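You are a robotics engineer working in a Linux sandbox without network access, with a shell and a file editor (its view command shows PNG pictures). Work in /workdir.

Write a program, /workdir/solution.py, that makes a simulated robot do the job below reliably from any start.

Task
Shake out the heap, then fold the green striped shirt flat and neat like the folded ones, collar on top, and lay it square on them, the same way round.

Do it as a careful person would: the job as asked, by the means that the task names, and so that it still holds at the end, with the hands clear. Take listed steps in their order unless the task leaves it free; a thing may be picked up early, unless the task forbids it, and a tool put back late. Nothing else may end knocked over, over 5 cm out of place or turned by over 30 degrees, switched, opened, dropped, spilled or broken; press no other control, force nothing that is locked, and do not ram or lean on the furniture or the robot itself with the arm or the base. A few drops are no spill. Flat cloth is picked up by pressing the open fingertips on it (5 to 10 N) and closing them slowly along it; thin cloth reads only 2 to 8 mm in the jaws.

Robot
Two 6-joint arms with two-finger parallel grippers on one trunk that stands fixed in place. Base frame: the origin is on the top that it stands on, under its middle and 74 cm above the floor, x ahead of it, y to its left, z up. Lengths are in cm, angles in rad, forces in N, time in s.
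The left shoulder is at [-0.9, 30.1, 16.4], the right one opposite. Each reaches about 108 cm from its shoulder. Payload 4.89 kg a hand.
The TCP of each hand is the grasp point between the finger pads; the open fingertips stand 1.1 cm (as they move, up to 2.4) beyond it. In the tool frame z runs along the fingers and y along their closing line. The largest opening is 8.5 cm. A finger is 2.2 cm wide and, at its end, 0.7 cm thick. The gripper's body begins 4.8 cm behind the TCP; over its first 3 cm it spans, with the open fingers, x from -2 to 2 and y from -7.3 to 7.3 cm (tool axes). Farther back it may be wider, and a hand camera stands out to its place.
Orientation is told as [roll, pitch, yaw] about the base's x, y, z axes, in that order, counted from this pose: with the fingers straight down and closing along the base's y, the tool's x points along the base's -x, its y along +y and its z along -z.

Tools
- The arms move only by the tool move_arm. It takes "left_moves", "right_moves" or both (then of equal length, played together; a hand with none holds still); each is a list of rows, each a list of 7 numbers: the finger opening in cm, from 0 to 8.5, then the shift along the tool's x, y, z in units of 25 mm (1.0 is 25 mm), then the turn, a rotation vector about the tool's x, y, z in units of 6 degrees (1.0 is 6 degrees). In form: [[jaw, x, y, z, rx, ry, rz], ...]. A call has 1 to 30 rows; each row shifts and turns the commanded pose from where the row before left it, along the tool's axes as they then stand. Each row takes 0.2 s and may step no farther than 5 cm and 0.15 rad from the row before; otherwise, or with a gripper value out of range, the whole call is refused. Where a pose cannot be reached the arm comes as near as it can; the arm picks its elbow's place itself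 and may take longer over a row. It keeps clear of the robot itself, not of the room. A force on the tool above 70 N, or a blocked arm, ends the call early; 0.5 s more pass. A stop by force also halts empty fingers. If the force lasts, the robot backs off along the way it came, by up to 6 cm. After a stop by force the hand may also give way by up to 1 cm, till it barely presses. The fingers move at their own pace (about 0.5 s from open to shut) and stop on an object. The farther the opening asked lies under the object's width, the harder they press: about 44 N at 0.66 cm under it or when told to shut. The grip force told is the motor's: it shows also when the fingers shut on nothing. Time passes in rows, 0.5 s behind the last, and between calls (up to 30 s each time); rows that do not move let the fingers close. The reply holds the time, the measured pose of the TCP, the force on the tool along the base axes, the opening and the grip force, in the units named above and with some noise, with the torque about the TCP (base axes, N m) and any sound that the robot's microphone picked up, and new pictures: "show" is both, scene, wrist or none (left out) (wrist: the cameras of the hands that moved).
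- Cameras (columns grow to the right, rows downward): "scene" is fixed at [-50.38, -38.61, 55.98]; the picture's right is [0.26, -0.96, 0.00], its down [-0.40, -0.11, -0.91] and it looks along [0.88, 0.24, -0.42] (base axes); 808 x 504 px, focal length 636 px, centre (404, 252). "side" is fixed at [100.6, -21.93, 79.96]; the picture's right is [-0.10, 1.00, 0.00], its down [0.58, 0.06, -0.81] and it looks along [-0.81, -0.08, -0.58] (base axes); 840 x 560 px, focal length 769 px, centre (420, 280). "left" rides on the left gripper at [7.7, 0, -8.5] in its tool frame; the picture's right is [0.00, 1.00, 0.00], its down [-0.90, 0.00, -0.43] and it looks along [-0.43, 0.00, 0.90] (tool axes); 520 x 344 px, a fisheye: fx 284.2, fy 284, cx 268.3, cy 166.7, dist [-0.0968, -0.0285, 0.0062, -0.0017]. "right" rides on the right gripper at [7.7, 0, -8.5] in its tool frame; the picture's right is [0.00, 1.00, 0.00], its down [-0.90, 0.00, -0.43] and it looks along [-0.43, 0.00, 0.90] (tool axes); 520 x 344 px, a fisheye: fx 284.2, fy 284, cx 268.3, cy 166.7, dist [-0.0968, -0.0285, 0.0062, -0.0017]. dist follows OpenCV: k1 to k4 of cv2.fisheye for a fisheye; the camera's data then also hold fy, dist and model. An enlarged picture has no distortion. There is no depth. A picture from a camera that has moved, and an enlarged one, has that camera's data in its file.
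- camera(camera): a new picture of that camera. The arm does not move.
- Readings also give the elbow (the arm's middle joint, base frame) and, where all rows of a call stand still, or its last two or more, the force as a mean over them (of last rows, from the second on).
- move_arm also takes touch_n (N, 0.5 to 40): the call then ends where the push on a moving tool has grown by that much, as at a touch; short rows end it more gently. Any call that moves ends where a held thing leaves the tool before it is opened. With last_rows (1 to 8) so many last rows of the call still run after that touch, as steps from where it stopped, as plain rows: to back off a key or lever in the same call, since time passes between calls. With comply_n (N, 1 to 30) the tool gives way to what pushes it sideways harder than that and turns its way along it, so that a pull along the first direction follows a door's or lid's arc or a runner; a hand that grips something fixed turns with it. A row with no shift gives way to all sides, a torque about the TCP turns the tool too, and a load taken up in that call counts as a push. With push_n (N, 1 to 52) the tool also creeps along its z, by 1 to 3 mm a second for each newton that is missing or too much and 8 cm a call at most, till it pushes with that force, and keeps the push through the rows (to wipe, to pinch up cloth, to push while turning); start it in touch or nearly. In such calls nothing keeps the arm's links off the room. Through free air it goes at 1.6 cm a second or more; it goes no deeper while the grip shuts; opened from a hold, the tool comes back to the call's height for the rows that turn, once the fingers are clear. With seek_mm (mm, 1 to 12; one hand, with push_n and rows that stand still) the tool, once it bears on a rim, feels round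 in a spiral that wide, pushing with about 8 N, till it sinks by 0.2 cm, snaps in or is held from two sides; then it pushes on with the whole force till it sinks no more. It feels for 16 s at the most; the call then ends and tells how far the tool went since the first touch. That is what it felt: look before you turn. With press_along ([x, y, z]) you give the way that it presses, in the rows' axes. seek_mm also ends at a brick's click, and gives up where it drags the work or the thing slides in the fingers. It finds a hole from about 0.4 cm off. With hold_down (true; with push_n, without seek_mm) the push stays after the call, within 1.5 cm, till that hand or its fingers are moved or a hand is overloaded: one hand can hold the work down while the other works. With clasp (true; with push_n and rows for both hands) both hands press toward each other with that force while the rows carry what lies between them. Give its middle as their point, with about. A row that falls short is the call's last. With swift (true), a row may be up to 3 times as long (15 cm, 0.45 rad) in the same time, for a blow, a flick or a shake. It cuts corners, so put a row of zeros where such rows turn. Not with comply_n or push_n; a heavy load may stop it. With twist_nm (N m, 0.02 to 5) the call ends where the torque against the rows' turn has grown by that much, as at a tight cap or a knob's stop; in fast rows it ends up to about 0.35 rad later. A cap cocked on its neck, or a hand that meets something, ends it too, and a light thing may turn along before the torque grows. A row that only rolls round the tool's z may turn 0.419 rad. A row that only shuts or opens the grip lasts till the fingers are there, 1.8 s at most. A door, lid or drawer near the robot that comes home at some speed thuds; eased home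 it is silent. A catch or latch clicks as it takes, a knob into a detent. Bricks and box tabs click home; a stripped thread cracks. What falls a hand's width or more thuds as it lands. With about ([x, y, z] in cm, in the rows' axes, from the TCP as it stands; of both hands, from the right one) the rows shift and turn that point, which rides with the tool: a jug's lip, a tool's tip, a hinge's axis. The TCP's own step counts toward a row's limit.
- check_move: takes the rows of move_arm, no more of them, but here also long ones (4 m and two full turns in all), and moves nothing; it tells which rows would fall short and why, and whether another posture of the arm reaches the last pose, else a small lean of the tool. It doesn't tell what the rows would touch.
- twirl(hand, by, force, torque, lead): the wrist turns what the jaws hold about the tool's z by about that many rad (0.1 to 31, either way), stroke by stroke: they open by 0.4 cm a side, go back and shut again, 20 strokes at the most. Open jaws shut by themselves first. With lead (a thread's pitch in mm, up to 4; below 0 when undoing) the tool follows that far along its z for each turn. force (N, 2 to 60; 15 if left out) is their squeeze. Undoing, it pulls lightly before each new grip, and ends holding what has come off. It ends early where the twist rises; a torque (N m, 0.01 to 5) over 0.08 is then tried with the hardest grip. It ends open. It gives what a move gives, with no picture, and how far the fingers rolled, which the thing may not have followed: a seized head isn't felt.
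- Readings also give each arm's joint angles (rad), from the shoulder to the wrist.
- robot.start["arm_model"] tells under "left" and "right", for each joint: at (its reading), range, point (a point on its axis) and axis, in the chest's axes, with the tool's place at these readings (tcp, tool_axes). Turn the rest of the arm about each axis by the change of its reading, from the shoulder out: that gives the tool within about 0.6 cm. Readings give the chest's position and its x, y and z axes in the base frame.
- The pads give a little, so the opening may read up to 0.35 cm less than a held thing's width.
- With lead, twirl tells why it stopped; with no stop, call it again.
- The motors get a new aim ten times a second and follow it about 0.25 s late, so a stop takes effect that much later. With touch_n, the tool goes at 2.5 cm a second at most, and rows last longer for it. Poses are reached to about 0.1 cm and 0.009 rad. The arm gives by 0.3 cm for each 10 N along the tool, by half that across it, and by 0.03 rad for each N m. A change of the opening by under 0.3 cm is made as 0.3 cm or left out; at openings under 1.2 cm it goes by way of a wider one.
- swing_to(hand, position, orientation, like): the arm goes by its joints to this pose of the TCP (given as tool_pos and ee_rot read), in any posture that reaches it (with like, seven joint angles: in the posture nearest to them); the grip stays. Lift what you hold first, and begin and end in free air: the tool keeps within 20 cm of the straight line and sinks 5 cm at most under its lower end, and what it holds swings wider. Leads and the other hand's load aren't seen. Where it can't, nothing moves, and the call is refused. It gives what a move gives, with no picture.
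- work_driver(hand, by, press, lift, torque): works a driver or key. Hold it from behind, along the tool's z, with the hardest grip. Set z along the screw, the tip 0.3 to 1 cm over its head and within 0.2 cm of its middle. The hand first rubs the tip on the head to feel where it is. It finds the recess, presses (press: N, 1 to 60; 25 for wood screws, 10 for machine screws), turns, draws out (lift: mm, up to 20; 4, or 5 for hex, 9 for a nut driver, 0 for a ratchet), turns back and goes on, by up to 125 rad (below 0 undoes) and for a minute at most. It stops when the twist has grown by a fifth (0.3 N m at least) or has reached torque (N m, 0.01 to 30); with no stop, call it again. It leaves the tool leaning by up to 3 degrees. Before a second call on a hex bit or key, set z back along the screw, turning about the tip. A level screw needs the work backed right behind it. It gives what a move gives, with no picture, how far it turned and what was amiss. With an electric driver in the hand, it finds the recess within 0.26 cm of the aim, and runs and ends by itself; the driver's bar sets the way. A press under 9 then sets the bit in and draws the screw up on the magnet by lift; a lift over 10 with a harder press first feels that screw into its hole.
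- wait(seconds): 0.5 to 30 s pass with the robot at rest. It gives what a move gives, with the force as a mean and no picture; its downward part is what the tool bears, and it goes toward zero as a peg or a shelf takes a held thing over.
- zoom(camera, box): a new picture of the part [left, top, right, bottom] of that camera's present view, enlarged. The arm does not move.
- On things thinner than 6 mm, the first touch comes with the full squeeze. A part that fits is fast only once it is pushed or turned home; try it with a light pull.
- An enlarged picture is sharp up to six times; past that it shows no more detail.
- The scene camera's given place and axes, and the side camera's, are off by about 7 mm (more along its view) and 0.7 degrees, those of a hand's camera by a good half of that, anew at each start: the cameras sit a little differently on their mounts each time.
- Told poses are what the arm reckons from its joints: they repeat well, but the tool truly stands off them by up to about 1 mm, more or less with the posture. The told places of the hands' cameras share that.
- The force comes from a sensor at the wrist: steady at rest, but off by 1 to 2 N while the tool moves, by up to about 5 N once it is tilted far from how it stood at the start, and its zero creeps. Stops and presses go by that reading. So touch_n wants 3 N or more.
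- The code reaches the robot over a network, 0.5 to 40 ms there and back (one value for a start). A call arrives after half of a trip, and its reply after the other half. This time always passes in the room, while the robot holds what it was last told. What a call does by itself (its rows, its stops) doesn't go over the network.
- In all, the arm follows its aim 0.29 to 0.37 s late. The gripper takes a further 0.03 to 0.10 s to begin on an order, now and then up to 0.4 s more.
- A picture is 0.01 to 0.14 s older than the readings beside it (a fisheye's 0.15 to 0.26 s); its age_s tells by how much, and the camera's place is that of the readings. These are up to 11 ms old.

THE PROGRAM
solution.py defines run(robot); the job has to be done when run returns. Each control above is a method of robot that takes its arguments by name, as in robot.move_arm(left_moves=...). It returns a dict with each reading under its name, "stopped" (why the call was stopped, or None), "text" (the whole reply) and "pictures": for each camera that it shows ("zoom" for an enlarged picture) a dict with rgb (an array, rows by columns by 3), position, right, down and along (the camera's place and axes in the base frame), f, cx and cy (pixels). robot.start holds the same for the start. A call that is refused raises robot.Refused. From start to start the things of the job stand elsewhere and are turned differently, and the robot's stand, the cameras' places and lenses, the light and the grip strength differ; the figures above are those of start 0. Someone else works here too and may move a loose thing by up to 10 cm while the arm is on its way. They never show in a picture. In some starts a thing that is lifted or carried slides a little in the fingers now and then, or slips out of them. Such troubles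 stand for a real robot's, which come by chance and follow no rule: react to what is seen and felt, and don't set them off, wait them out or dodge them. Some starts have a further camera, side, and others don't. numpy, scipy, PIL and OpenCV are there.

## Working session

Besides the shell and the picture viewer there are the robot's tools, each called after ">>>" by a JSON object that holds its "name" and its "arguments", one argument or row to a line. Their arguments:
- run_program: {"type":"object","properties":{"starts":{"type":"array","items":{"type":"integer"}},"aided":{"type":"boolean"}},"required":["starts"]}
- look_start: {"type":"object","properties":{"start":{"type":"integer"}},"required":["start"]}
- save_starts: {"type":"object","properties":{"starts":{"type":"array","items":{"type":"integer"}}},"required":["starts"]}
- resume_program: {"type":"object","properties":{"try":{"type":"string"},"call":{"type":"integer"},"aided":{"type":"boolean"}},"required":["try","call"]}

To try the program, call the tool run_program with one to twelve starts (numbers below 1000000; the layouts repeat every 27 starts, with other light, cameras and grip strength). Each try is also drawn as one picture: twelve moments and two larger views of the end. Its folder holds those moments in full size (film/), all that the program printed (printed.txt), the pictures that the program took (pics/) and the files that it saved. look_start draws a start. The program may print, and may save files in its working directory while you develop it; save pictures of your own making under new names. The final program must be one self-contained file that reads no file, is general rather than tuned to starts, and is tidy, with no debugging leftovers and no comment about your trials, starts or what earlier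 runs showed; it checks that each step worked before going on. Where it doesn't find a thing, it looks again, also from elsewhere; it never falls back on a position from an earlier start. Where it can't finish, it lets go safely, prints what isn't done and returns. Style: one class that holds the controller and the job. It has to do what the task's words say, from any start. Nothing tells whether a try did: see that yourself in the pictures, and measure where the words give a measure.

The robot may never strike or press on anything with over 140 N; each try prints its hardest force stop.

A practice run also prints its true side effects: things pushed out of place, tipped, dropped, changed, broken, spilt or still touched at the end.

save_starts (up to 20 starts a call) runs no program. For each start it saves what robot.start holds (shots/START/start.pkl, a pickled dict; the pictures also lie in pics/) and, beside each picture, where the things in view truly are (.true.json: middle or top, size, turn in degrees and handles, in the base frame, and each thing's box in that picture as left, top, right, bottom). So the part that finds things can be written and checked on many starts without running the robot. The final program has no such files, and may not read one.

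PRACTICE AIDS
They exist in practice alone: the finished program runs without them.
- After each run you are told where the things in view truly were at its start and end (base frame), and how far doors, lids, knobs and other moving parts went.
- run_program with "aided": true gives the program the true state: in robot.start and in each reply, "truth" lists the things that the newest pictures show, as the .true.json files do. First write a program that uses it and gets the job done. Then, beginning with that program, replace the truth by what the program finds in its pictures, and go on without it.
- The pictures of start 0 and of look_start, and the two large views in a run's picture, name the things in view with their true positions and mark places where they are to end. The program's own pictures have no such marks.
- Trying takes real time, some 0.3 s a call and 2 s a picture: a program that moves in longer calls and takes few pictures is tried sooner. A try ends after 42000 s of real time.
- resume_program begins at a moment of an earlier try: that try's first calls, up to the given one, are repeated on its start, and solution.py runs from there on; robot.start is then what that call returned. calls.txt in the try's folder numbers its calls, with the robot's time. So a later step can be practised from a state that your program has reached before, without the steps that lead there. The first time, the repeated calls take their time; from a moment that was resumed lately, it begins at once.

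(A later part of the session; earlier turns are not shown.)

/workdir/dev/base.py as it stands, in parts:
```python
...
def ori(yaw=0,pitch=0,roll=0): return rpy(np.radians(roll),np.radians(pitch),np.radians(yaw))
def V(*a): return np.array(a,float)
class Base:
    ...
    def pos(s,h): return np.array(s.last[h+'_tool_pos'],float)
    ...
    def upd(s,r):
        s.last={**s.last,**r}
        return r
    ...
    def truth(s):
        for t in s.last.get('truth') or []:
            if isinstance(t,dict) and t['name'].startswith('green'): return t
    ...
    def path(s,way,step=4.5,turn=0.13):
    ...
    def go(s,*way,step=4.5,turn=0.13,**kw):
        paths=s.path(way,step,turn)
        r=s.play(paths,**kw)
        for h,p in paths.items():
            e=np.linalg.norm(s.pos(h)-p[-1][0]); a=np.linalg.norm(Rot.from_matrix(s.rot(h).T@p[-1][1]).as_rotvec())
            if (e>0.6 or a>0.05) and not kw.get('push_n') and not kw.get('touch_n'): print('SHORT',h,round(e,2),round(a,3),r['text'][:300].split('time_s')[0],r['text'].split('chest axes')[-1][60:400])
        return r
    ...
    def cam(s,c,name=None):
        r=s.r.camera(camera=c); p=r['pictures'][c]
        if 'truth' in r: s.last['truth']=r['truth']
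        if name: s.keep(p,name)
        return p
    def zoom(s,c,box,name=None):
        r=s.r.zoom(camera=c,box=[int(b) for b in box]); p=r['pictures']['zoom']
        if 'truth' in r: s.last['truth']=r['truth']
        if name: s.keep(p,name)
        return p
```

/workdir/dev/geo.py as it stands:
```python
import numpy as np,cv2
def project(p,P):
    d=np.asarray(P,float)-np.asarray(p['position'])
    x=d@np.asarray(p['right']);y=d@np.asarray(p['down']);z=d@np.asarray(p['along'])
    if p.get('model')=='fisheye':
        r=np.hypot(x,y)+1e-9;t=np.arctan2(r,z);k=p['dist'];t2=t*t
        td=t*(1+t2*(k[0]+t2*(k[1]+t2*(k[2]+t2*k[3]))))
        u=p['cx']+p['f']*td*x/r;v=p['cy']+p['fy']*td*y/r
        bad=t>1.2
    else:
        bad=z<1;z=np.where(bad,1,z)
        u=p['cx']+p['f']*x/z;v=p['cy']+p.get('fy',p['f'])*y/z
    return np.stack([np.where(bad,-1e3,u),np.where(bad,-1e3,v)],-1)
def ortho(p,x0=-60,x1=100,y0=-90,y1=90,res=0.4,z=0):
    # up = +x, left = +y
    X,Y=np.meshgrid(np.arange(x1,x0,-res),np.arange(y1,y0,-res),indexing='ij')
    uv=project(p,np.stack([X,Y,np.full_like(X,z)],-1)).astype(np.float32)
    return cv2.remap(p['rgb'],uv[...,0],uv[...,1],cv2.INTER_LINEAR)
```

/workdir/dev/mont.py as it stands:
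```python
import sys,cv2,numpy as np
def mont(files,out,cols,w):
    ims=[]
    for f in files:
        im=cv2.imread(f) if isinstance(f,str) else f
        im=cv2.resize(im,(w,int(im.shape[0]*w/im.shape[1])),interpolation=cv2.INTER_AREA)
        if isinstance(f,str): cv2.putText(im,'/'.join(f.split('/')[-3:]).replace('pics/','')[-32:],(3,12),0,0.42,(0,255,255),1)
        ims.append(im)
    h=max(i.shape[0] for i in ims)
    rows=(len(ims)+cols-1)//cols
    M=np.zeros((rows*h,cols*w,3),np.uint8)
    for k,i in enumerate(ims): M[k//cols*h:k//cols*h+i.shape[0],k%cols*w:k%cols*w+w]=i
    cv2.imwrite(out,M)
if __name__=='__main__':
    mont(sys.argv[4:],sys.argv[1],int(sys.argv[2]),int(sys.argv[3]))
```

>>> {"name": "run_program", "arguments": {
  "starts": [24,25,26],
  "aided": true
}}

```text
start 24: the program ran to its end; ended at 3 s after 5 calls; force stops 0; side effects: none; picture: runs/007_start24/film.png
truly, at the start (base frame, cm): green striped shirt middle [24.9, -23.6, 3.2], its own corners (two of the hem, then the upper outer ends) [[32.8, -24.5, 0.1], [25.4, -24.0, 0.1], [21.8, -12.9, 0.1], [28.9, -32.1, 0.1]], the middle of its top edge [17.0, -19.8, 0.5], 21% lying open
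truly, at the end (base frame, cm): green striped shirt middle [24.9, -23.6, 3.2], its own corners (two of the hem, then the upper outer ends) [[32.8, -24.5, 0.1], [25.4, -24.0, 0.1], [21.8, -12.9, 0.1], [28.9, -32.1, 0.1]], the middle of its top edge [17.0, -19.8, 0.5], 21% lying open

start 25: the program ran to its end; ended at 2 s after 5 calls; force stops 0; side effects: none; picture: runs/007_start25/film.png
truly, at the start (base frame, cm): green striped shirt middle [50.8, -14.7, 3.2], its own corners (two of the hem, then the upper outer ends) [[56.3, -9.1, 0.1], [51.5, -14.5, 0.1], [40.4, -10.7, 0.1], [60.0, -16.8, 0.1]], the middle of its top edge [43.0, -18.7, 0.5], 21% lying open; folded striped shirt middle [16.6, 13.6, 3.9], turned 140.0 degrees
truly, at the end (base frame, cm): green striped shirt middle [50.8, -14.7, 3.2], its own corners (two of the hem, then the upper outer ends) [[56.3, -9.1, 0.1], [51.5, -14.5, 0.1], [40.4, -10.7, 0.1], [60.0, -16.8, 0.1]], the middle of its top edge [43.0, -18.7, 0.5], 21% lying open

start 26: the program ran to its end; ended at 3 s after 5 calls; force stops 0; side effects: none; picture: runs/007_start26/film.png
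truly, at the start (base frame, cm): green striped shirt middle [27.4, -11.1, 3.2], its own corners (two of the hem, then the upper outer ends) [[34.9, -13.7, 0.1], [27.9, -11.7, 0.1], [26.5, -0.1, 0.1], [29.6, -20.4, 0.1]], the middle of its top edge [20.5, -5.9, 0.5], 21% lying open; folded striped shirt middle [30.5, 25.3, 3.9], turned 106.0 degrees; folded striped shirt middle [30.8, 26.0, 1.8], turned 103.0 degrees
truly, at the end (base frame, cm): green striped shirt middle [27.4, -11.1, 3.2], its own corners (two of the hem, then the upper outer ends) [[34.9, -13.7, 0.1], [27.9, -11.7, 0.1], [26.5, -0.1, 0.1], [29.6, -20.4, 0.1]], the middle of its top edge [20.5, -5.9, 0.5], 21% lying open
```

```bash
cd /workdir; python3 - <<'E'
import sys,pickle,glob;sys.path.insert(0,'dev')
from geo import *;from mont import mont
ims=[]
for i in range(27):
    d=sorted(glob.glob(f'runs/00[567]_start{i}'))[0]
    L=pickle.load(open(d+'/left_wide.pkl','rb'));R=pickle.load(open(d+'/right_wide.pkl','rb'))
    kw=dict(x0=-50,x1=90,y0=-80,y1=80,res=0.5)
    a=ortho(L,**kw);b=ortho(R,**kw)
    o=a.copy();o[:,160:]=b[:,160:];o=o[...,::-1].copy()
    cv2.putText(o,str(i),(5,20),0,.7,(0,255,255),2)
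    ims.append(o)
mont(ims,'dev/m1.jpg',6,320)
print(L['f'])
E
```

```text
149.0
```

View /workdir/dev/m1.jpg

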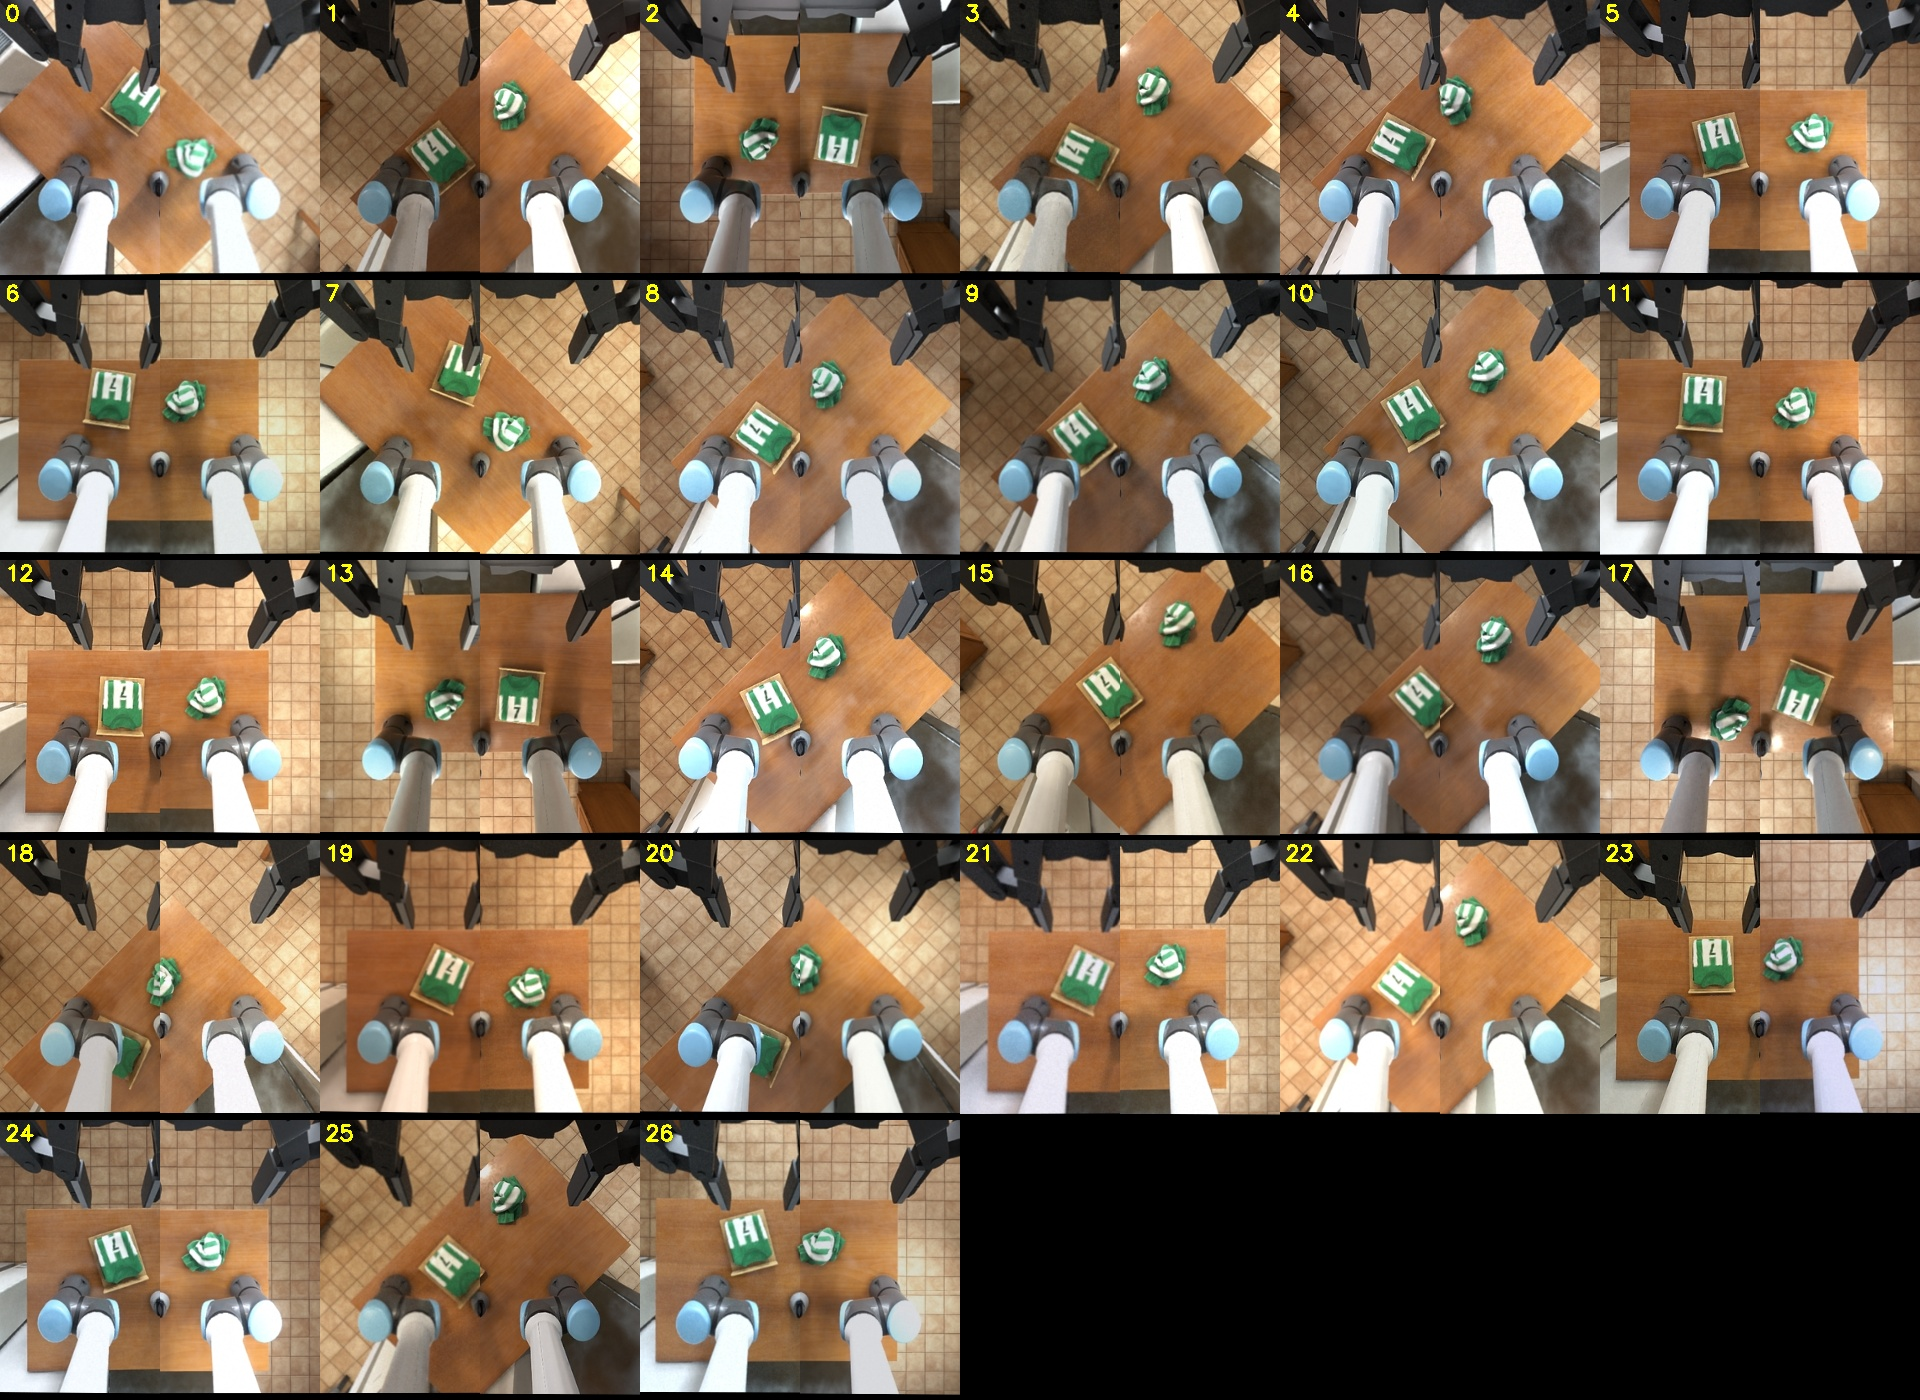

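```bash
cd /workdir; cat >> dev/base.py <<'E'
    def note(s,tag=''):
        l=s.last; t=s.truth()
        with open('log.txt','a') as f:
            print(f"[{tag}] t={l['time_s']:.1f} real={time.time()-s.t0:.0f}",*[f"{h[0]}:{np.round(s.pos(h),1)} w={l[h+'_width']} g={l[h+'_grasp_force']} F={np.round(l[h+'_contact_force'],1)}" for h in H],l.get('stopped') or '',
              f"| own {t['own_corners']} neck {t['neck']} open {t['lies_open']} top {t['top_z']}" if t else '',file=f)
    def pinch(s,spots,w0=4.,press=0.1,push=None,rows=6,above=6,floor=0):
        # spots: hand->(xy,R)
        tip=lambda w:2.4-5.715*(1-np.cos(np.arcsin((w/2-0.52)/5.715)))
        P=lambda h,z:V(*spots[h][0][:2],floor)-spots[h][1][:,2]*z[0]+V(0,0,z[1])
        s.go({h:(P(h,(tip(w0),above)),spots[h][1],w0) for h in spots},{**{h:(P(h,(tip(w0),1.5)),) for h in spots},'step':3},{**{h:(P(h,(tip(w0),press)),) for h in spots},'step':0.8}); s.note('down')
        ws=np.linspace(w0,0,rows+1)[1:]
        if push:
            s.upd(s.r.move_arm(**{h+'_moves':[[w0,0,0,0,0,0,0]]*2+[[float(w),0,0,0,0,0,0] for w in ws] for h in spots},push_n=push))
            for h in spots: s.jaw[h]=0
        else:
            s.go(*[{h:(P(h,(tip(w),press+0.03*k)),None,w) for h in spots} for k,w in enumerate(ws)])
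        s.note('shut')
def startno(): return int(os.getcwd().split('start')[-1].split('_')[0])
E
cat > solution.py <<'E'
import sys; sys.path.insert(0,'/workdir/dev')
from base import *
def run(robot):
    s=Base(robot); v=startno()//27; t=s.truth(); c=V(*t['centre'][:2]); s1,s2=[V(*p[:2]) for p in t['own_corners'][2:]]
    s.note('start')
    u=lambda a:a/np.linalg.norm(a)
    g1=s1+2.5*u(c-s1); g2=s2+2.5*u(c-s2)
    d=s2-s1; a=np.degrees(np.arctan2(d[1],d[0]))   # left -> right
    Y=-33
    def pics(): s.cam('side'); s.cam('scene')
    def shake(hs,amp=10,n=2):
        p={h:s.pos(h) for h in hs}; way=[]
        for k in range(n): way+=[{h:(p[h]+V(0,0,-amp),) for h in hs},{h:(p[h],) for h in hs}]
        s.go(*way,{**{h:(p[h],) for h in hs},'n':2},step=14,swift=True); s.note('shaken')
    def top():
        s.go({'left':(V(40,10,40),),'right':(V(45,Y,45),ori(0,25),8.5)}); s.zoom('right',[100,0,420,320],'top'); s.note('top')
    if v<3:
        yl,yr=[(a,a),(a+90,a+90),(a,a)][v]
        s.go({'left':(V(*g1,20),ori(yl),4),'right':(V(*g2,20),ori(yr),4)})
        s.pinch({'left':(g1,ori(yl)),'right':(g2,ori(yr))},w0=[4,4,3][v],push=[None,7,None][v],press=[0.1,0.4,0.25][v])
        k=-90-a
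        s.go({'left':(V(*g1,25),),'right':(V(*g2,25),)},{'left':(V(55,Y+18,55),ori(yl+k)),'right':(V(55,Y-18,55),ori(yr+k))}); s.note('up'); pics()
        s.go({'left':(V(55,Y+30,55),),'right':(V(55,Y-30,55),)},step=0.5,touch_n=4); s.note('taut'); pics()
        w=(s.pos('left')[1]-s.pos('right')[1])/2-1.5
        B=lambda x,z,**k:{'left':(V(x,Y+w,z),),'right':(V(x,Y-w,z),),**k}
        if v>0: shake(H); pics()
        if v<2: s.go(B(70,50),B(66,40),B(30,8),B(24,4),step=3.5)
        else: s.go(B(35,50,step=4),B(62,52,step=14),B(50,25,step=14),B(34,8,step=12),B(24,4,step=4),swift=True,step=14)
        s.note('laid')
        s.go({'left':(None,None,4),'right':(None,None,4)},{'left':(s.pos('left')+V(0,0,15),),'right':(s.pos('right')+V(0,0,15),)}); top(); pics()
    elif v==3:
        s.go({'left':(V(*g1,20),ori(a),4),'right':(V(45,-65,25),ori(90,-20))})
        s.pinch({'left':(g1,ori(a))},w0=5)
        s.go({'left':(V(*g1,25),)},{'left':(V(50,-15,66),ori(-60,-30)),'right':(V(50,-60,25),ori(90,-65))}); s.note('up'); s.zoom('right',[100,0,420,320],'hang'); pics()
        shake(['left']); s.zoom('right',[100,0,420,320],'hang2')
        s.go({'left':(V(70,-40,48),ori(-60,0))},{'left':(V(32,-20,5),)},{'left':(None,None,4)},{'left':(V(32,-10,25),),'right':(V(45,-50,40),ori(0,0))}); top()
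    elif v==4:
        s.go({'left':(V(*g1,20),ori(a),4),'right':(V(*g2,20),ori(a+90),4)})
        s.pinch({'left':(g1,ori(a)),'right':(g2,ori(a+90))},w0=5,rows=3,press=0.0)
        k=-90-a
        s.go({'left':(V(55,Y+21,10),ori(-90)),'right':(V(55,Y-21,10),ori(0))},step=3); s.note('spread'); pics()
        s.go({'left':(V(30,Y+21,10),ori(-90)),'right':(V(30,Y-21,10),ori(0))},step=3); s.note('drag'); pics()
        s.go({'left':(None,None,4),'right':(None,None,4)},{'left':(s.pos('left')+V(0,0,15),),'right':(s.pos('right')+V(0,0,15),)}); top()
    else:
        s.go({'right':(V(*g2,20),ori(a+90),4)})
        s.pinch({'right':(g2,ori(a+90))},w0=3,rows=2,press=0.1)
        s.go({'right':(V(*g2,25),)},{'right':(V(50,-25,66),ori(60,-30)),'left':(V(50,20,25),ori(-90,-65))}); s.note('up'); s.zoom('left',[100,0,420,320],'hang'); pics()
        shake(['right']); s.zoom('left',[100,0,420,320],'hang2')
        s.go({'right':(V(50,-10,48),ori(60,0))},{'right':(V(50,-55,5),)},{'right':(None,None,4)},{'right':(V(50,-55,25),),'left':(V(45,10,40),ori(0,0))}); top()
E
```

```text
(no output)
```

>>> {"name": "run_program", "arguments": {
  "starts": [15,42,69,96,123,150],
  "aided": true
}}

```text
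start 15: the program ran to its end; ended at 33 s after 18 calls; force stops 0; side effects: none; picture: runs/008_start15/film.png
truly, at the start (base frame, cm): green striped shirt middle [58.0, -27.9, 3.2], its own corners (two of the hem, then the upper outer ends) [[64.6, -23.5, 0.1], [58.7, -27.8, 0.1], [48.7, -21.8, 0.1], [66.6, -31.8, 0.1]], the middle of its top edge [49.6, -30.2, 0.5], 20% lying open; folded striped shirt middle [25.0, 5.3, 3.9], turned 130.0 degrees
truly, at the end (base frame, cm): green striped shirt middle [58.0, -27.9, 3.2], its own corners (two of the hem, then the upper outer ends) [[64.6, -23.5, 0.1], [58.7, -27.8, 0.1], [48.7, -21.8, 0.1], [66.6, -31.8, 0.1]], the middle of its top edge [49.6, -30.2, 0.5], 20% lying open; folded striped shirt middle [25.0, 5.3, 3.9], turned 130.0 degrees; folded striped shirt middle [25.1, 6.2, 1.8], turned 127.0 degrees; shirt board middle [24.6, 5.6, 2.3], turned 129.0 degrees
SHORT left 0.99 0.019  
SHORT left 16.73 0.019  
SHORT right 13.8 0.003  
SHORT left 14.31 0.002  
SHORT right 10.06 0.0  
SHORT left 38.47 1.081  
SHORT right 46.95 1.06  
SHORT left 57.12 0.001  
SHORT right 58.97 0.002  
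SHORT left 14.86 0.004  
SHORT right 11.21 0.002

start 42: the program ran to its end; ended at 39 s after 21 calls; force stops 0; side effects: none; picture: runs/008_start42/film.png
truly, at the start (base frame, cm): green striped shirt middle [58.0, -27.9, 3.2], its own corners (two of the hem, then the upper outer ends) [[64.6, -23.5, 0.1], [58.7, -27.8, 0.1], [48.7, -21.8, 0.1], [66.6, -31.8, 0.1]], the middle of its top edge [49.6, -30.2, 0.5], 20% lying open; folded striped shirt middle [25.0, 5.3, 3.9], turned 130.0 degrees; folded striped shirt middle [25.1, 6.2, 1.8], turned 127.0 degrees
truly, at the end (base frame, cm): green striped shirt middle [58.0, -27.9, 3.2], its own corners (two of the hem, then the upper outer ends) [[64.6, -23.5, 0.1], [58.7, -27.8, 0.1], [48.7, -21.8, 0.1], [66.6, -31.8, 0.1]], the middle of its top edge [49.6, -30.2, 0.5], 20% lying open; folded striped shirt middle [25.0, 5.3, 3.9], turned 130.0 degrees; folded striped shirt middle [25.1, 6.2, 1.8], turned 127.0 degrees; shirt board middle [24.6, 5.6, 2.3], turned 129.0 degrees
SHORT left 0.84 0.036  
SHORT left 17.0 0.037  
SHORT right 13.48 0.004  
SHORT left 37.33 1.033  
SHORT right 43.96 1.059  
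SHORT left 57.04 0.0  
SHORT right 59.03 0.002  
SHORT left 14.82 0.003  
SHORT right 11.25 0.002

start 69: the program ran to its end; ended at 41 s after 21 calls; force stops 0; side effects: none; picture: runs/008_start69/film.png
truly, at the start (base frame, cm): green striped shirt middle [58.0, -27.9, 3.2], its own corners (two of the hem, then the upper outer ends) [[64.6, -23.5, 0.1], [58.7, -27.8, 0.1], [48.7, -21.8, 0.1], [66.6, -31.8, 0.1]], the middle of its top edge [49.6, -30.2, 0.5], 20% lying open; folded striped shirt middle [25.0, 5.3, 3.9], turned 130.0 degrees; folded striped shirt middle [25.1, 6.2, 1.8], turned 127.0 degrees; shirt board middle [24.6, 5.6, 2.3], turned 129.0 degrees
truly, at the end (base frame, cm): green striped shirt middle [58.0, -27.9, 3.2], its own corners (two of the hem, then the upper outer ends) [[64.6, -23.5, 0.1], [58.7, -27.8, 0.1], [48.7, -21.8, 0.1], [66.6, -31.8, 0.1]], the middle of its top edge [49.6, -30.2, 0.5], 20% lying open; folded striped shirt middle [25.0, 5.3, 3.9], turned 130.0 degrees; folded striped shirt middle [25.1, 6.2, 1.8], turned 127.0 degrees; shirt board middle [24.6, 5.6, 2.3], turned 129.0 degrees
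SHORT left 0.99 0.018  
SHORT left 16.63 0.018  
SHORT right 13.52 0.004  
SHORT left 14.25 0.0  
SHORT right 10.0 0.0  
SHORT left 38.89 1.079  
SHORT right 46.85 1.063  
SHORT left 55.96 0.0  
SHORT right 61.19 0.002  
SHORT left 14.83 0.003  
SHORT right 11.27 0.003

start 96: the program crashed; ended at 22 s after 11 calls; force stops 0; side effects: fs shirt is still touched; picture: runs/008_start96/film.png
truly, at the start (base frame, cm): green striped shirt middle [58.0, -27.9, 3.2], its own corners (two of the hem, then the upper outer ends) [[64.6, -23.5, 0.1], [58.7, -27.8, 0.1], [48.7, -21.8, 0.1], [66.6, -31.8, 0.1]], the middle of its top edge [49.6, -30.2, 0.5], 20% lying open; folded striped shirt middle [25.0, 5.3, 3.9], turned 130.0 degrees; folded striped shirt middle [25.1, 6.2, 1.8], turned 127.0 degrees; shirt board middle [24.6, 5.6, 2.3], turned 129.0 degrees
truly, at the end (base frame, cm): green striped shirt middle [51.3, -18.8, 41.5], its own corners (two of the hem, then the upper outer ends) [[54.6, -15.1, 19.6], [44.0, -23.7, 35.2], [49.7, -14.6, 61.8], [50.2, -20.9, 22.2]], the middle of its top edge [58.9, -15.4, 45.1], 10% lying open
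SHORT left 1.36 0.013  
Traceback (most recent call last):
  File "solution.py", line 36, in run
    s.go({'left':(V(70,-40,48),ori(-60,0))},{'left':(V(32,-20,5),)},{'left':(None,None,4)},{'left':(V(32,-10,25),),'right':(V(45,-50,40),ori(0,0))}); top()
    ~~~~^^^^^^^^^^^^^^^^^^^^^^^^^^^^^^^^^^^^^^^^^^^^^^^^^^^^^^^^^^^^^^^^^^^^^^^^^^^^^^^^^^^^^^^^^^^^^^^^^^^^^^^^^^^^^^^^^^^^^^^^^^^^^^^^^^^^^^^^^^^^
  File "/workdir/dev/base.py", line 55, in go
    r=s.play(paths,**kw)
  File "/workdir/dev/base.py", line 32, in play
    r=s.upd(s.r.move_arm(**{h+'_moves':s.rows(h,p[a:a+30]) for h,p in paths.items()},**kw))
            ~~~~~~~~~~~~^^^^^^^^^^^^^^^^^^^^^^^^^^^^^^^^^^^^^^^^^^^^^^^^^^^^^^^^^^^^^^^^^^
Refused: row 1 steps farther than a row can; nothing moved

start 123: the program ran to its end; ended at 14 s after 12 calls; force stops 0; side effects: none; picture: runs/008_start123/film.png
truly, at the start (base frame, cm): green striped shirt middle [58.0, -27.9, 3.2], its own corners (two of the hem, then the upper outer ends) [[64.6, -23.5, 0.1], [58.7, -27.8, 0.1], [48.7, -21.8, 0.1], [66.6, -31.8, 0.1]], the middle of its top edge [49.6, -30.2, 0.5], 20% lying open; folded striped shirt middle [25.0, 5.3, 3.9], turned 130.0 degrees; folded striped shirt middle [25.1, 6.2, 1.8], turned 127.0 degrees; shirt board middle [24.6, 5.6, 2.3], turned 129.0 degrees
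truly, at the end (base frame, cm): green striped shirt middle [58.0, -27.9, 3.2], its own corners (two of the hem, then the upper outer ends) [[64.6, -23.5, 0.1], [58.7, -27.8, 0.1], [48.7, -21.8, 0.1], [66.6, -31.8, 0.1]], the middle of its top edge [49.6, -30.2, 0.5], 20% lying open; folded striped shirt middle [25.0, 5.3, 3.9], turned 130.0 degrees; folded striped shirt middle [25.1, 6.2, 1.8], turned 127.0 degrees; shirt board middle [24.6, 5.6, 2.3], turned 129.0 degrees
SHORT left 0.95 0.018  
SHORT left 17.0 0.018  
SHORT right 13.98 0.005  
SHORT left 14.28 0.002  
SHORT right 10.18 0.009

start 150: the program ran to its end; ended at 28 s after 13 calls; force stops 0; side effects: none; picture: runs/008_start150/film.png
truly, at the start (base frame, cm): green striped shirt middle [58.0, -27.9, 3.2], its own corners (two of the hem, then the upper outer ends) [[64.6, -23.5, 0.1], [58.7, -27.8, 0.1], [48.7, -21.8, 0.1], [66.6, -31.8, 0.1]], the middle of its top edge [49.6, -30.2, 0.5], 20% lying open; folded striped shirt middle [25.0, 5.3, 3.9], turned 130.0 degrees; folded striped shirt middle [25.1, 6.2, 1.8], turned 127.0 degrees; shirt board middle [24.6, 5.6, 2.3], turned 129.0 degrees
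truly, at the end (base frame, cm): green striped shirt middle [49.1, -38.9, 1.7], its own corners (two of the hem, then the upper outer ends) [[57.9, -28.8, 0.7], [41.1, -21.1, 0.2], [53.1, -26.4, 0.1], [51.1, -48.8, 2.7]], the middle of its top edge [51.1, -45.5, 1.3], 31% lying open; folded striped shirt middle [25.0, 5.3, 3.9], turned 130.0 degrees; folded striped shirt middle [25.1, 6.2, 1.8], turned 127.0 degrees; shirt board middle [24.6, 5.6, 2.3], turned 129.0 degrees
SHORT right 0.8 0.011  , 1.0]]
SHORT right 0.62 0.007  , 1.0]]
SHORT right 1.7 0.016
```

```bash
cd /workdir; for d in runs/008*; do echo $d; cat $d/log.txt | sed 's/  */ /g;s/, /,/g'; done
```

```text
runs/008_start123
[start] t=0.0 real=0 l:[38.6 -4.6 32.9] w=8.52 g=0.0 F=[0. 0. 0.] r:[ 43.3 -47.1 26.7] w=8.52 g=0.0 F=[0. 0. 0.] | own [[64.6,-23.5,0.1],[58.7,-27.8,0.1],[48.7,-21.8,0.1],[66.6,-31.8,0.1]] neck [49.6,-30.2,0.5] open 0.2 top 11.1
[down] t=3.9 real=10 l:[ 50.4 -22.6 19. ] w=4.4 g=0.0 F=[ 1.6 -0.2 0.8] r:[ 64.3 -30.8 16. ] w=4.32 g=0.1 F=[-0.3 0.3 0.1] | own [[64.6,-23.5,0.1],[58.7,-27.8,0.1],[48.7,-21.8,0.1],[66.6,-31.8,0.1]] neck [49.6,-30.2,0.5] open 0.2 top 11.1
[shut] t=5.2 real=27 l:[ 50.4 -22.6 16.7] w=4.73 g=0.0 F=[0.2 0.2 0.5] r:[ 64.3 -30.8 12.6] w=4.61 g=0.1 F=[-0.6 0.2 -0.7] | own [[64.6,-23.5,0.1],[58.7,-27.8,0.1],[48.7,-21.8,0.1],[66.6,-31.8,0.1]] neck [49.6,-30.2,0.5] open 0.2 top 11.1
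[spread] t=7.7 real=43 l:[ 55. -12. 10.] w=0.0 g=36.7 F=[ 0.7 -0.8 -0.1] r:[ 55.2 -54. 10. ] w=0.0 g=37.8 F=[ 0. 1.4 -0.3] | own [[64.6,-23.5,0.1],[58.7,-27.8,0.1],[48.7,-21.8,0.1],[66.6,-31.8,0.1]] neck [49.6,-30.2,0.5] open 0.2 top 11.1
[drag] t=10.2 real=55 l:[ 30. -12. 10.2] w=0.0 g=37.2 F=[ 0.6 -0.4 -0.5] r:[ 30.1 -53.9 9.9] w=0.0 g=37.8 F=[ 0.3 0.7 -0.1] | own [[64.6,-23.5,0.1],[58.7,-27.8,0.1],[48.7,-21.8,0.1],[66.6,-31.8,0.1]] neck [49.6,-30.2,0.5] open 0.2 top 11.1
[top] t=14.4 real=73 l:[40. 10.2 39.8] w=4.0 g=0.1 F=[ 1. -0.5 0.7] r:[ 45.1 -33. 45. ] w=8.52 g=0.0 F=[-0.3 0.5 0.6] | own [[64.6,-23.5,0.1],[58.7,-27.8,0.1],[48.7,-21.8,0.1],[66.6,-31.8,0.1]] neck [49.6,-30.2,0.5] open 0.2 top 11.1
runs/008_start15
[start] t=0.0 real=0 l:[56.2 -0.7 35.3] w=8.51 g=0.0 F=[0. 0. 0.] r:[ 50.5 -61.7 30.4] w=8.51 g=0.0 F=[0. 0. 0.] | own [[64.6,-23.5,0.1],[58.7,-27.8,0.1],[48.7,-21.8,0.1],[66.6,-31.8,0.1]] neck [49.6,-30.2,0.5] open 0.2 top 11.1
[down] t=3.2 real=9 l:[ 51. -22.5 19. ] w=4.0 g=0.1 F=[0.2 0.1 0.4] r:[ 64.3 -30.7 16.1] w=4.0 g=0.2 F=[0.5 0.4 0.7] | own [[64.6,-23.5,0.1],[58.7,-27.8,0.1],[48.7,-21.8,0.1],[66.6,-31.8,0.1]] neck [49.6,-30.2,0.5] open 0.2 top 11.1
[shut] t=4.2 real=13 l:[ 50.9 -22.5 16.9] w=4.0 g=0.1 F=[ 0.2 -0.3 0.5] r:[ 64.4 -30.7 12.7] w=4.0 g=0.1 F=[-0.3 0.5 0.6] | own [[64.6,-23.5,0.1],[58.7,-27.8,0.1],[48.7,-21.8,0.1],[66.6,-31.8,0.1]] neck [49.6,-30.2,0.5] open 0.2 top 11.1
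[up] t=5.1 real=17 l:[ 51. -22.6 17.5] w=0.0 g=31.2 F=[ 0.6 -0.5 0. ] r:[ 64.3 -30.7 13.7] w=0.0 g=30.5 F=[0. 0.4 0.7] | own [[64.6,-23.5,0.1],[58.7,-27.8,0.1],[48.7,-21.8,0.1],[66.6,-31.8,0.1]] neck [49.6,-30.2,0.5] open 0.2 top 11.1
[taut] t=28.0 real=122 l:[54.6 -4.4 52.1] w=0.0 g=30.3 F=[ 0. 0. -0.1] r:[ 55.7 -60.9 52.4] w=0.0 g=31.2 F=[-0.3 0.5 0.3] | own [[64.6,-23.5,0.1],[58.7,-27.8,0.1],[48.7,-21.8,0.1],[66.6,-31.8,0.1]] neck [49.6,-30.2,0.5] open 0.2 top 11.1
[laid] t=29.0 real=130 l:[55. -4.3 51.9] w=0.0 g=30.5 F=[ 0.2 -0.4 0.5] r:[ 58.5 -60.6 51.8] w=0.0 g=30.6 F=[-0.5 0.1 0.9] | own [[64.6,-23.5,0.1],[58.7,-27.8,0.1],[48.7,-21.8,0.1],[66.6,-31.8,0.1]] neck [49.6,-30.2,0.5] open 0.2 top 11.1
[top] t=33.0 real=142 l:[40. 9.9 40. ] w=4.0 g=0.1 F=[-0.2 -0.4 0.1] r:[ 44.9 -33. 45.1] w=8.51 g=0.0 F=[ 0.1 -1. -0.9] | own [[64.6,-23.5,0.1],[58.7,-27.8,0.1],[48.7,-21.8,0.1],[66.6,-31.8,0.1]] neck [49.6,-30.2,0.5] open 0.2 top 11.1
runs/008_start150
[start] t=0.0 real=0 l:[46.8 -8.2 36.4] w=8.5 g=0.1 F=[0. 0. 0.] r:[ 40.1 -56.3 29.5] w=8.5 g=0.0 F=[0. 0. 0.] | own [[64.6,-23.5,0.1],[58.7,-27.8,0.1],[48.7,-21.8,0.1],[66.6,-31.8,0.1]] neck [49.6,-30.2,0.5] open 0.2 top 11.1
[down] t=4.6 real=46 l:[46.8 -8.2 36.4] w=8.5 g=0.1 F=[-0.1 -0.3 0.1] r:[ 64.5 -30.8 3.2] w=3.08 g=2.3 F=[-2.3 0.9 19.7] | own [[64.6,-23.4,0.1],[58.2,-27.5,0.1],[48.7,-21.8,0.1],[66.6,-31.8,0.1]] neck [49.6,-30.2,0.6] open 0.2 top 8.1
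[shut] t=10.5 real=260 l:[46.8 -8.2 36.4] w=8.5 g=0.2 F=[ 0. -0.2 -0.1] r:[ 64.4 -30.8 3.1] w=0.38 g=16.6 F=[-7.8 2.2 33.3] | own [[64.7,-23.3,0.2],[58.5,-27.5,0.2],[48.7,-21.8,0.1],[66.8,-32.1,0.1]] neck [49.6,-30.3,0.6] open 0.21 top 7.8
[up] t=15.3 real=374 l:[50.1 20. 25. ] w=8.5 g=0.1 F=[-0.4 -1.2 -3.7] r:[ 49.7 -24.1 64.6] w=0.35 g=13.3 F=[-0.6 -1.2 0.4] | own [[54.6,-25.9,36.2],[48.4,-17.7,21.0],[52.1,-26.5,24.1],[51.8,-22.1,55.3]] neck [44.5,-28.2,45.0] open 0.13 top 63.2
[shaken] t=17.2 real=415 l:[50. 20. 25.] w=8.5 g=0.0 F=[ 0. -1.2 -3.1] r:[ 49.7 -24.1 64.6] w=0.35 g=13.2 F=[-1. -1.4 0.2] | own [[54.4,-25.9,36.0],[48.7,-19.3,20.6],[51.7,-26.6,24.1],[51.8,-22.4,55.0]] neck [44.3,-28.2,45.0] open 0.12 top 63.2
[top] t=28.3 real=544 l:[40. 10. 40.] w=8.5 g=0.1 F=[ 0.5 -0.4 -0.4] r:[ 44.9 -33. 45. ] w=8.5 g=0.0 F=[-0.5 0.4 -3.4] | own [[57.9,-28.8,0.7],[41.1,-21.1,0.2],[53.1,-26.4,0.1],[51.1,-48.8,2.7]] neck [51.1,-45.5,1.3] open 0.31 top 4.7
runs/008_start42
[start] t=0.0 real=0 l:[56.1 -0.3 33.4] w=8.5 g=0.1 F=[0. 0. 0.] r:[ 36.8 -50.6 28.3] w=8.5 g=0.0 F=[0. 0. 0.] | own [[64.6,-23.5,0.1],[58.7,-27.8,0.1],[48.7,-21.8,0.1],[66.6,-31.8,0.1]] neck [49.6,-30.2,0.5] open 0.2 top 11.1
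[down] t=3.5 real=9 l:[ 51. -22.5 19.6] w=4.03 g=0.1 F=[-0.7 -0.1 0.3] r:[ 64.4 -30.8 16.1] w=4.03 g=0.1 F=[ 0.9 0.1 -0.1] | own [[64.6,-23.5,0.1],[58.7,-27.8,0.1],[48.7,-21.8,0.1],[66.6,-31.8,0.1]] neck [49.6,-30.2,0.5] open 0.2 top 11.1
[shut] t=6.0 real=17 l:[ 50.9 -22.5 18.2] w=0.0 g=25.7 F=[-0.2 0.8 0.4] r:[ 64.4 -30.8 14.8] w=0.0 g=24.5 F=[ 0.9 -0.2 0.2] | own [[64.6,-23.5,0.1],[58.7,-27.8,0.1],[48.7,-21.8,0.1],[66.6,-31.8,0.1]] neck [49.6,-30.2,0.5] open 0.2 top 11.1
[up] t=6.9 real=22 l:[ 50.9 -22.5 18.7] w=0.0 g=25.7 F=[-0.7 0.7 0.1] r:[ 64.4 -30.8 17.1] w=0.0 g=24.8 F=[ 0.7 -0.5 -0.5] | own [[64.6,-23.5,0.1],[58.7,-27.8,0.1],[48.7,-21.8,0.1],[66.6,-31.8,0.1]] neck [49.6,-30.2,0.5] open 0.2 top 11.1
[taut] t=28.9 real=115 l:[54.6 -4.4 52. ] w=0.0 g=25.2 F=[-0.1 -0.4 0.5] r:[ 55.6 -60.8 52.3] w=0.0 g=24.9 F=[ 0.3 0.4 -0.3] | own [[64.6,-23.5,0.1],[58.7,-27.8,0.1],[48.7,-21.8,0.1],[66.6,-31.8,0.1]] neck [49.6,-30.2,0.5] open 0.2 top 11.1
[shaken] t=33.5 real=136 l:[54.6 -4.4 52. ] w=0.0 g=25.3 F=[-0.2 0. 0.4] r:[ 55.6 -60.8 52.3] w=0.0 g=24.9 F=[ 0.6 -0.2 -1. ] | own [[64.6,-23.5,0.1],[58.7,-27.8,0.1],[48.7,-21.8,0.1],[66.6,-31.8,0.1]] neck [49.6,-30.2,0.5] open 0.2 top 11.1
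[laid] t=34.6 real=143 l:[55. -4.4 51.8] w=0.0 g=25.8 F=[-0.9 0.8 0.5] r:[ 58.5 -60.5 51.9] w=0.0 g=25.0 F=[ 0.2 -0.2 0.1] | own [[64.6,-23.5,0.1],[58.7,-27.8,0.1],[48.7,-21.8,0.1],[66.6,-31.8,0.1]] neck [49.6,-30.2,0.5] open 0.2 top 11.1
[top] t=38.6 real=157 l:[40. 10. 40.] w=3.99 g=0.0 F=[-0.2 -0.2 0.3] r:[ 44.9 -33. 45.1] w=8.47 g=0.0 F=[ 0.6 -0.1 -0.1] | own [[64.6,-23.5,0.1],[58.7,-27.8,0.1],[48.7,-21.8,0.1],[66.6,-31.8,0.1]] neck [49.6,-30.2,0.5] open 0.2 top 11.1
runs/008_start69
[start] t=0.0 real=0 l:[38.8 -2.2 36.5] w=8.53 g=0.0 F=[0. 0. 0.] r:[ 41.6 -52.7 34. ] w=8.53 g=0.1 F=[0. 0. 0.] | own [[64.6,-23.5,0.1],[58.7,-27.8,0.1],[48.7,-21.8,0.1],[66.6,-31.8,0.1]] neck [49.6,-30.2,0.5] open 0.2 top 11.1
[down] t=4.0 real=13 l:[ 50.4 -22.5 19.2] w=3.63 g=0.1 F=[ 0.5 0.5 -0.2] r:[ 64.4 -30.8 16.1] w=3.67 g=0.1 F=[ 0.3 -0.3 0.1] | own [[64.6,-23.5,0.1],[58.7,-27.8,0.1],[48.7,-21.8,0.1],[66.6,-31.8,0.1]] neck [49.6,-30.2,0.5] open 0.2 top 11.1
[shut] t=5.0 real=16 l:[ 50.5 -22.6 17. ] w=2.83 g=0.0 F=[ 0.6 -0.9 0.2] r:[ 64.3 -30.8 12.8] w=2.88 g=0.2 F=[-0.1 -0.6 0.2] | own [[64.6,-23.5,0.1],[58.7,-27.8,0.1],[48.7,-21.8,0.1],[66.6,-31.8,0.1]] neck [49.6,-30.2,0.5] open 0.2 top 11.1
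[up] t=6.6 real=22 l:[ 50.4 -22.6 17.1] w=0.0 g=38.7 F=[ 0.3 -0.7 -0.2] r:[ 64.3 -30.8 13.8] w=0.0 g=38.1 F=[-0.2 -0.2 -0.3] | own [[64.6,-23.5,0.1],[58.7,-27.8,0.1],[48.7,-21.8,0.1],[66.6,-31.8,0.1]] neck [49.6,-30.2,0.5] open 0.2 top 11.1
[taut] t=29.7 real=120 l:[54.5 -4.4 52. ] w=0.0 g=38.5 F=[ 0.9 -0.8 -0.6] r:[ 55.6 -60.8 52.4] w=0.0 g=38.5 F=[-0.2 -0.4 -0.1] | own [[64.6,-23.5,0.1],[58.7,-27.8,0.1],[48.7,-21.8,0.1],[66.6,-31.8,0.1]] neck [49.6,-30.2,0.5] open 0.2 top 11.1
[shaken] t=34.3 real=142 l:[54.5 -4.4 52. ] w=0.0 g=38.2 F=[ 1.3 0.4 -0.7] r:[ 55.6 -60.9 52.4] w=0.0 g=38.2 F=[ 0. -0.1 -0.1] | own [[64.6,-23.5,0.1],[58.7,-27.8,0.1],[48.7,-21.8,0.1],[66.6,-31.8,0.1]] neck [49.6,-30.2,0.5] open 0.2 top 11.1
[laid] t=37.3 real=156 l:[54. -6.2 51.2] w=0.0 g=38.3 F=[ 0.5 0. -0.2] r:[ 61.9 -59.7 52. ] w=0.0 g=38.7 F=[ 0. 0. -0.1] | own [[64.6,-23.5,0.1],[58.7,-27.8,0.1],[48.7,-21.8,0.1],[66.6,-31.8,0.1]] neck [49.6,-30.2,0.5] open 0.2 top 11.1
[top] t=41.3 real=170 l:[40. 9.9 39.9] w=3.99 g=0.1 F=[ 1.1 -0.3 -0.3] r:[ 45. -33. 45.] w=8.53 g=0.0 F=[-0.9 0.5 -1.6] | own [[64.6,-23.5,0.1],[58.7,-27.8,0.1],[48.7,-21.8,0.1],[66.6,-31.8,0.1]] neck [49.6,-30.2,0.5] open 0.2 top 11.1
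runs/008_start96
[start] t=0.0 real=0 l:[38.7 -3.1 36. ] w=8.5 g=0.1 F=[0. 0. 0.] r:[ 41.1 -44. 34. ] w=8.5 g=0.0 F=[0. 0. 0.] | own [[64.6,-23.5,0.1],[58.7,-27.8,0.1],[48.7,-21.8,0.1],[66.6,-31.8,0.1]] neck [49.6,-30.2,0.5] open 0.2 top 11.1
[down] t=5.3 real=35 l:[ 50.9 -23.2 2.5] w=5.08 g=1.4 F=[0.7 0.3 5.6] r:[ 45. -65. 25.] w=8.5 g=0.1 F=[-1.4 1.1 -1.1] | own [[64.6,-23.5,0.2],[58.6,-27.8,0.1],[48.8,-21.8,0.1],[66.6,-31.8,0.1]] neck [49.5,-30.2,0.5] open 0.2 top 10.5
[shut] t=12.5 real=217 l:[ 50.8 -23.2 2.6] w=0.66 g=8.0 F=[ 1.1 -0.1 4.2] r:[ 45. -65. 25.] w=8.5 g=0.2 F=[-1.3 1. -1.1] | own [[64.6,-23.5,0.2],[58.6,-27.7,0.1],[49.0,-22.0,0.9],[66.6,-31.8,0.1]] neck [49.4,-30.2,0.5] open 0.19 top 10.2
[up] t=16.4 real=318 l:[ 49.9 -15.2 64.7] w=0.63 g=6.3 F=[ 0.2 -0.3 0.1] r:[ 50. -60. 25.] w=8.5 g=0.1 F=[-5.8 2.2 -3.7] | own [[54.6,-14.7,20.1],[41.9,-22.3,35.9],[49.6,-14.3,62.1],[48.8,-20.8,22.6]] neck [57.8,-14.5,45.3] open 0.1 top 64.8
[shaken] t=20.9 real=419 l:[ 49.9 -15.2 64.6] w=0.63 g=6.8 F=[-0.6 0.2 -0.2] r:[ 49.9 -60. 25. ] w=8.5 g=0.2 F=[-5. 1.5 -3.4] | own [[54.3,-14.5,20.0],[43.5,-23.0,35.5],[49.5,-14.3,62.1],[49.8,-20.4,22.5]] neck [58.6,-15.1,45.4] open 0.1 top 64.8
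```

```bash
cd /workdir; ls runs/008_start96/pics/*.png runs/008_start150/pics/*.png | xargs -n1 basename | tr '\n' ' '; A=runs/008_start96/pics; B=runs/008_start150/pics; python3 dev/mont.py dev/m1.jpg 4 480 $A/*zoom.png $(ls $A/*side.png | tail -1) $(ls $A/*scene.png | tail -1) $B/*zoom.png $(ls $B/*side.png | tail -1); cat runs/008_start96/calls.txt | tr '\n' ';'
```

```text
000_left.png 000_right.png 000_scene.png 000_side.png 006_zoom.png 007_side.png 008_scene.png 010_zoom.png 015_zoom.png 000_left.png 000_right.png 000_scene.png 000_side.png 007_zoom.png 008_side.png 009_scene.png 011_zoom.png 1 3.3 s move_arm;2 5.3 s move_arm;3 12.5 s move_arm;4 16.4 s move_arm;5 16.5 s zoom;6 16.5 s camera;7 16.5 s camera;8 20.9 s move_arm;9 20.9 s zoom;10 21.8 s move_arm;
```

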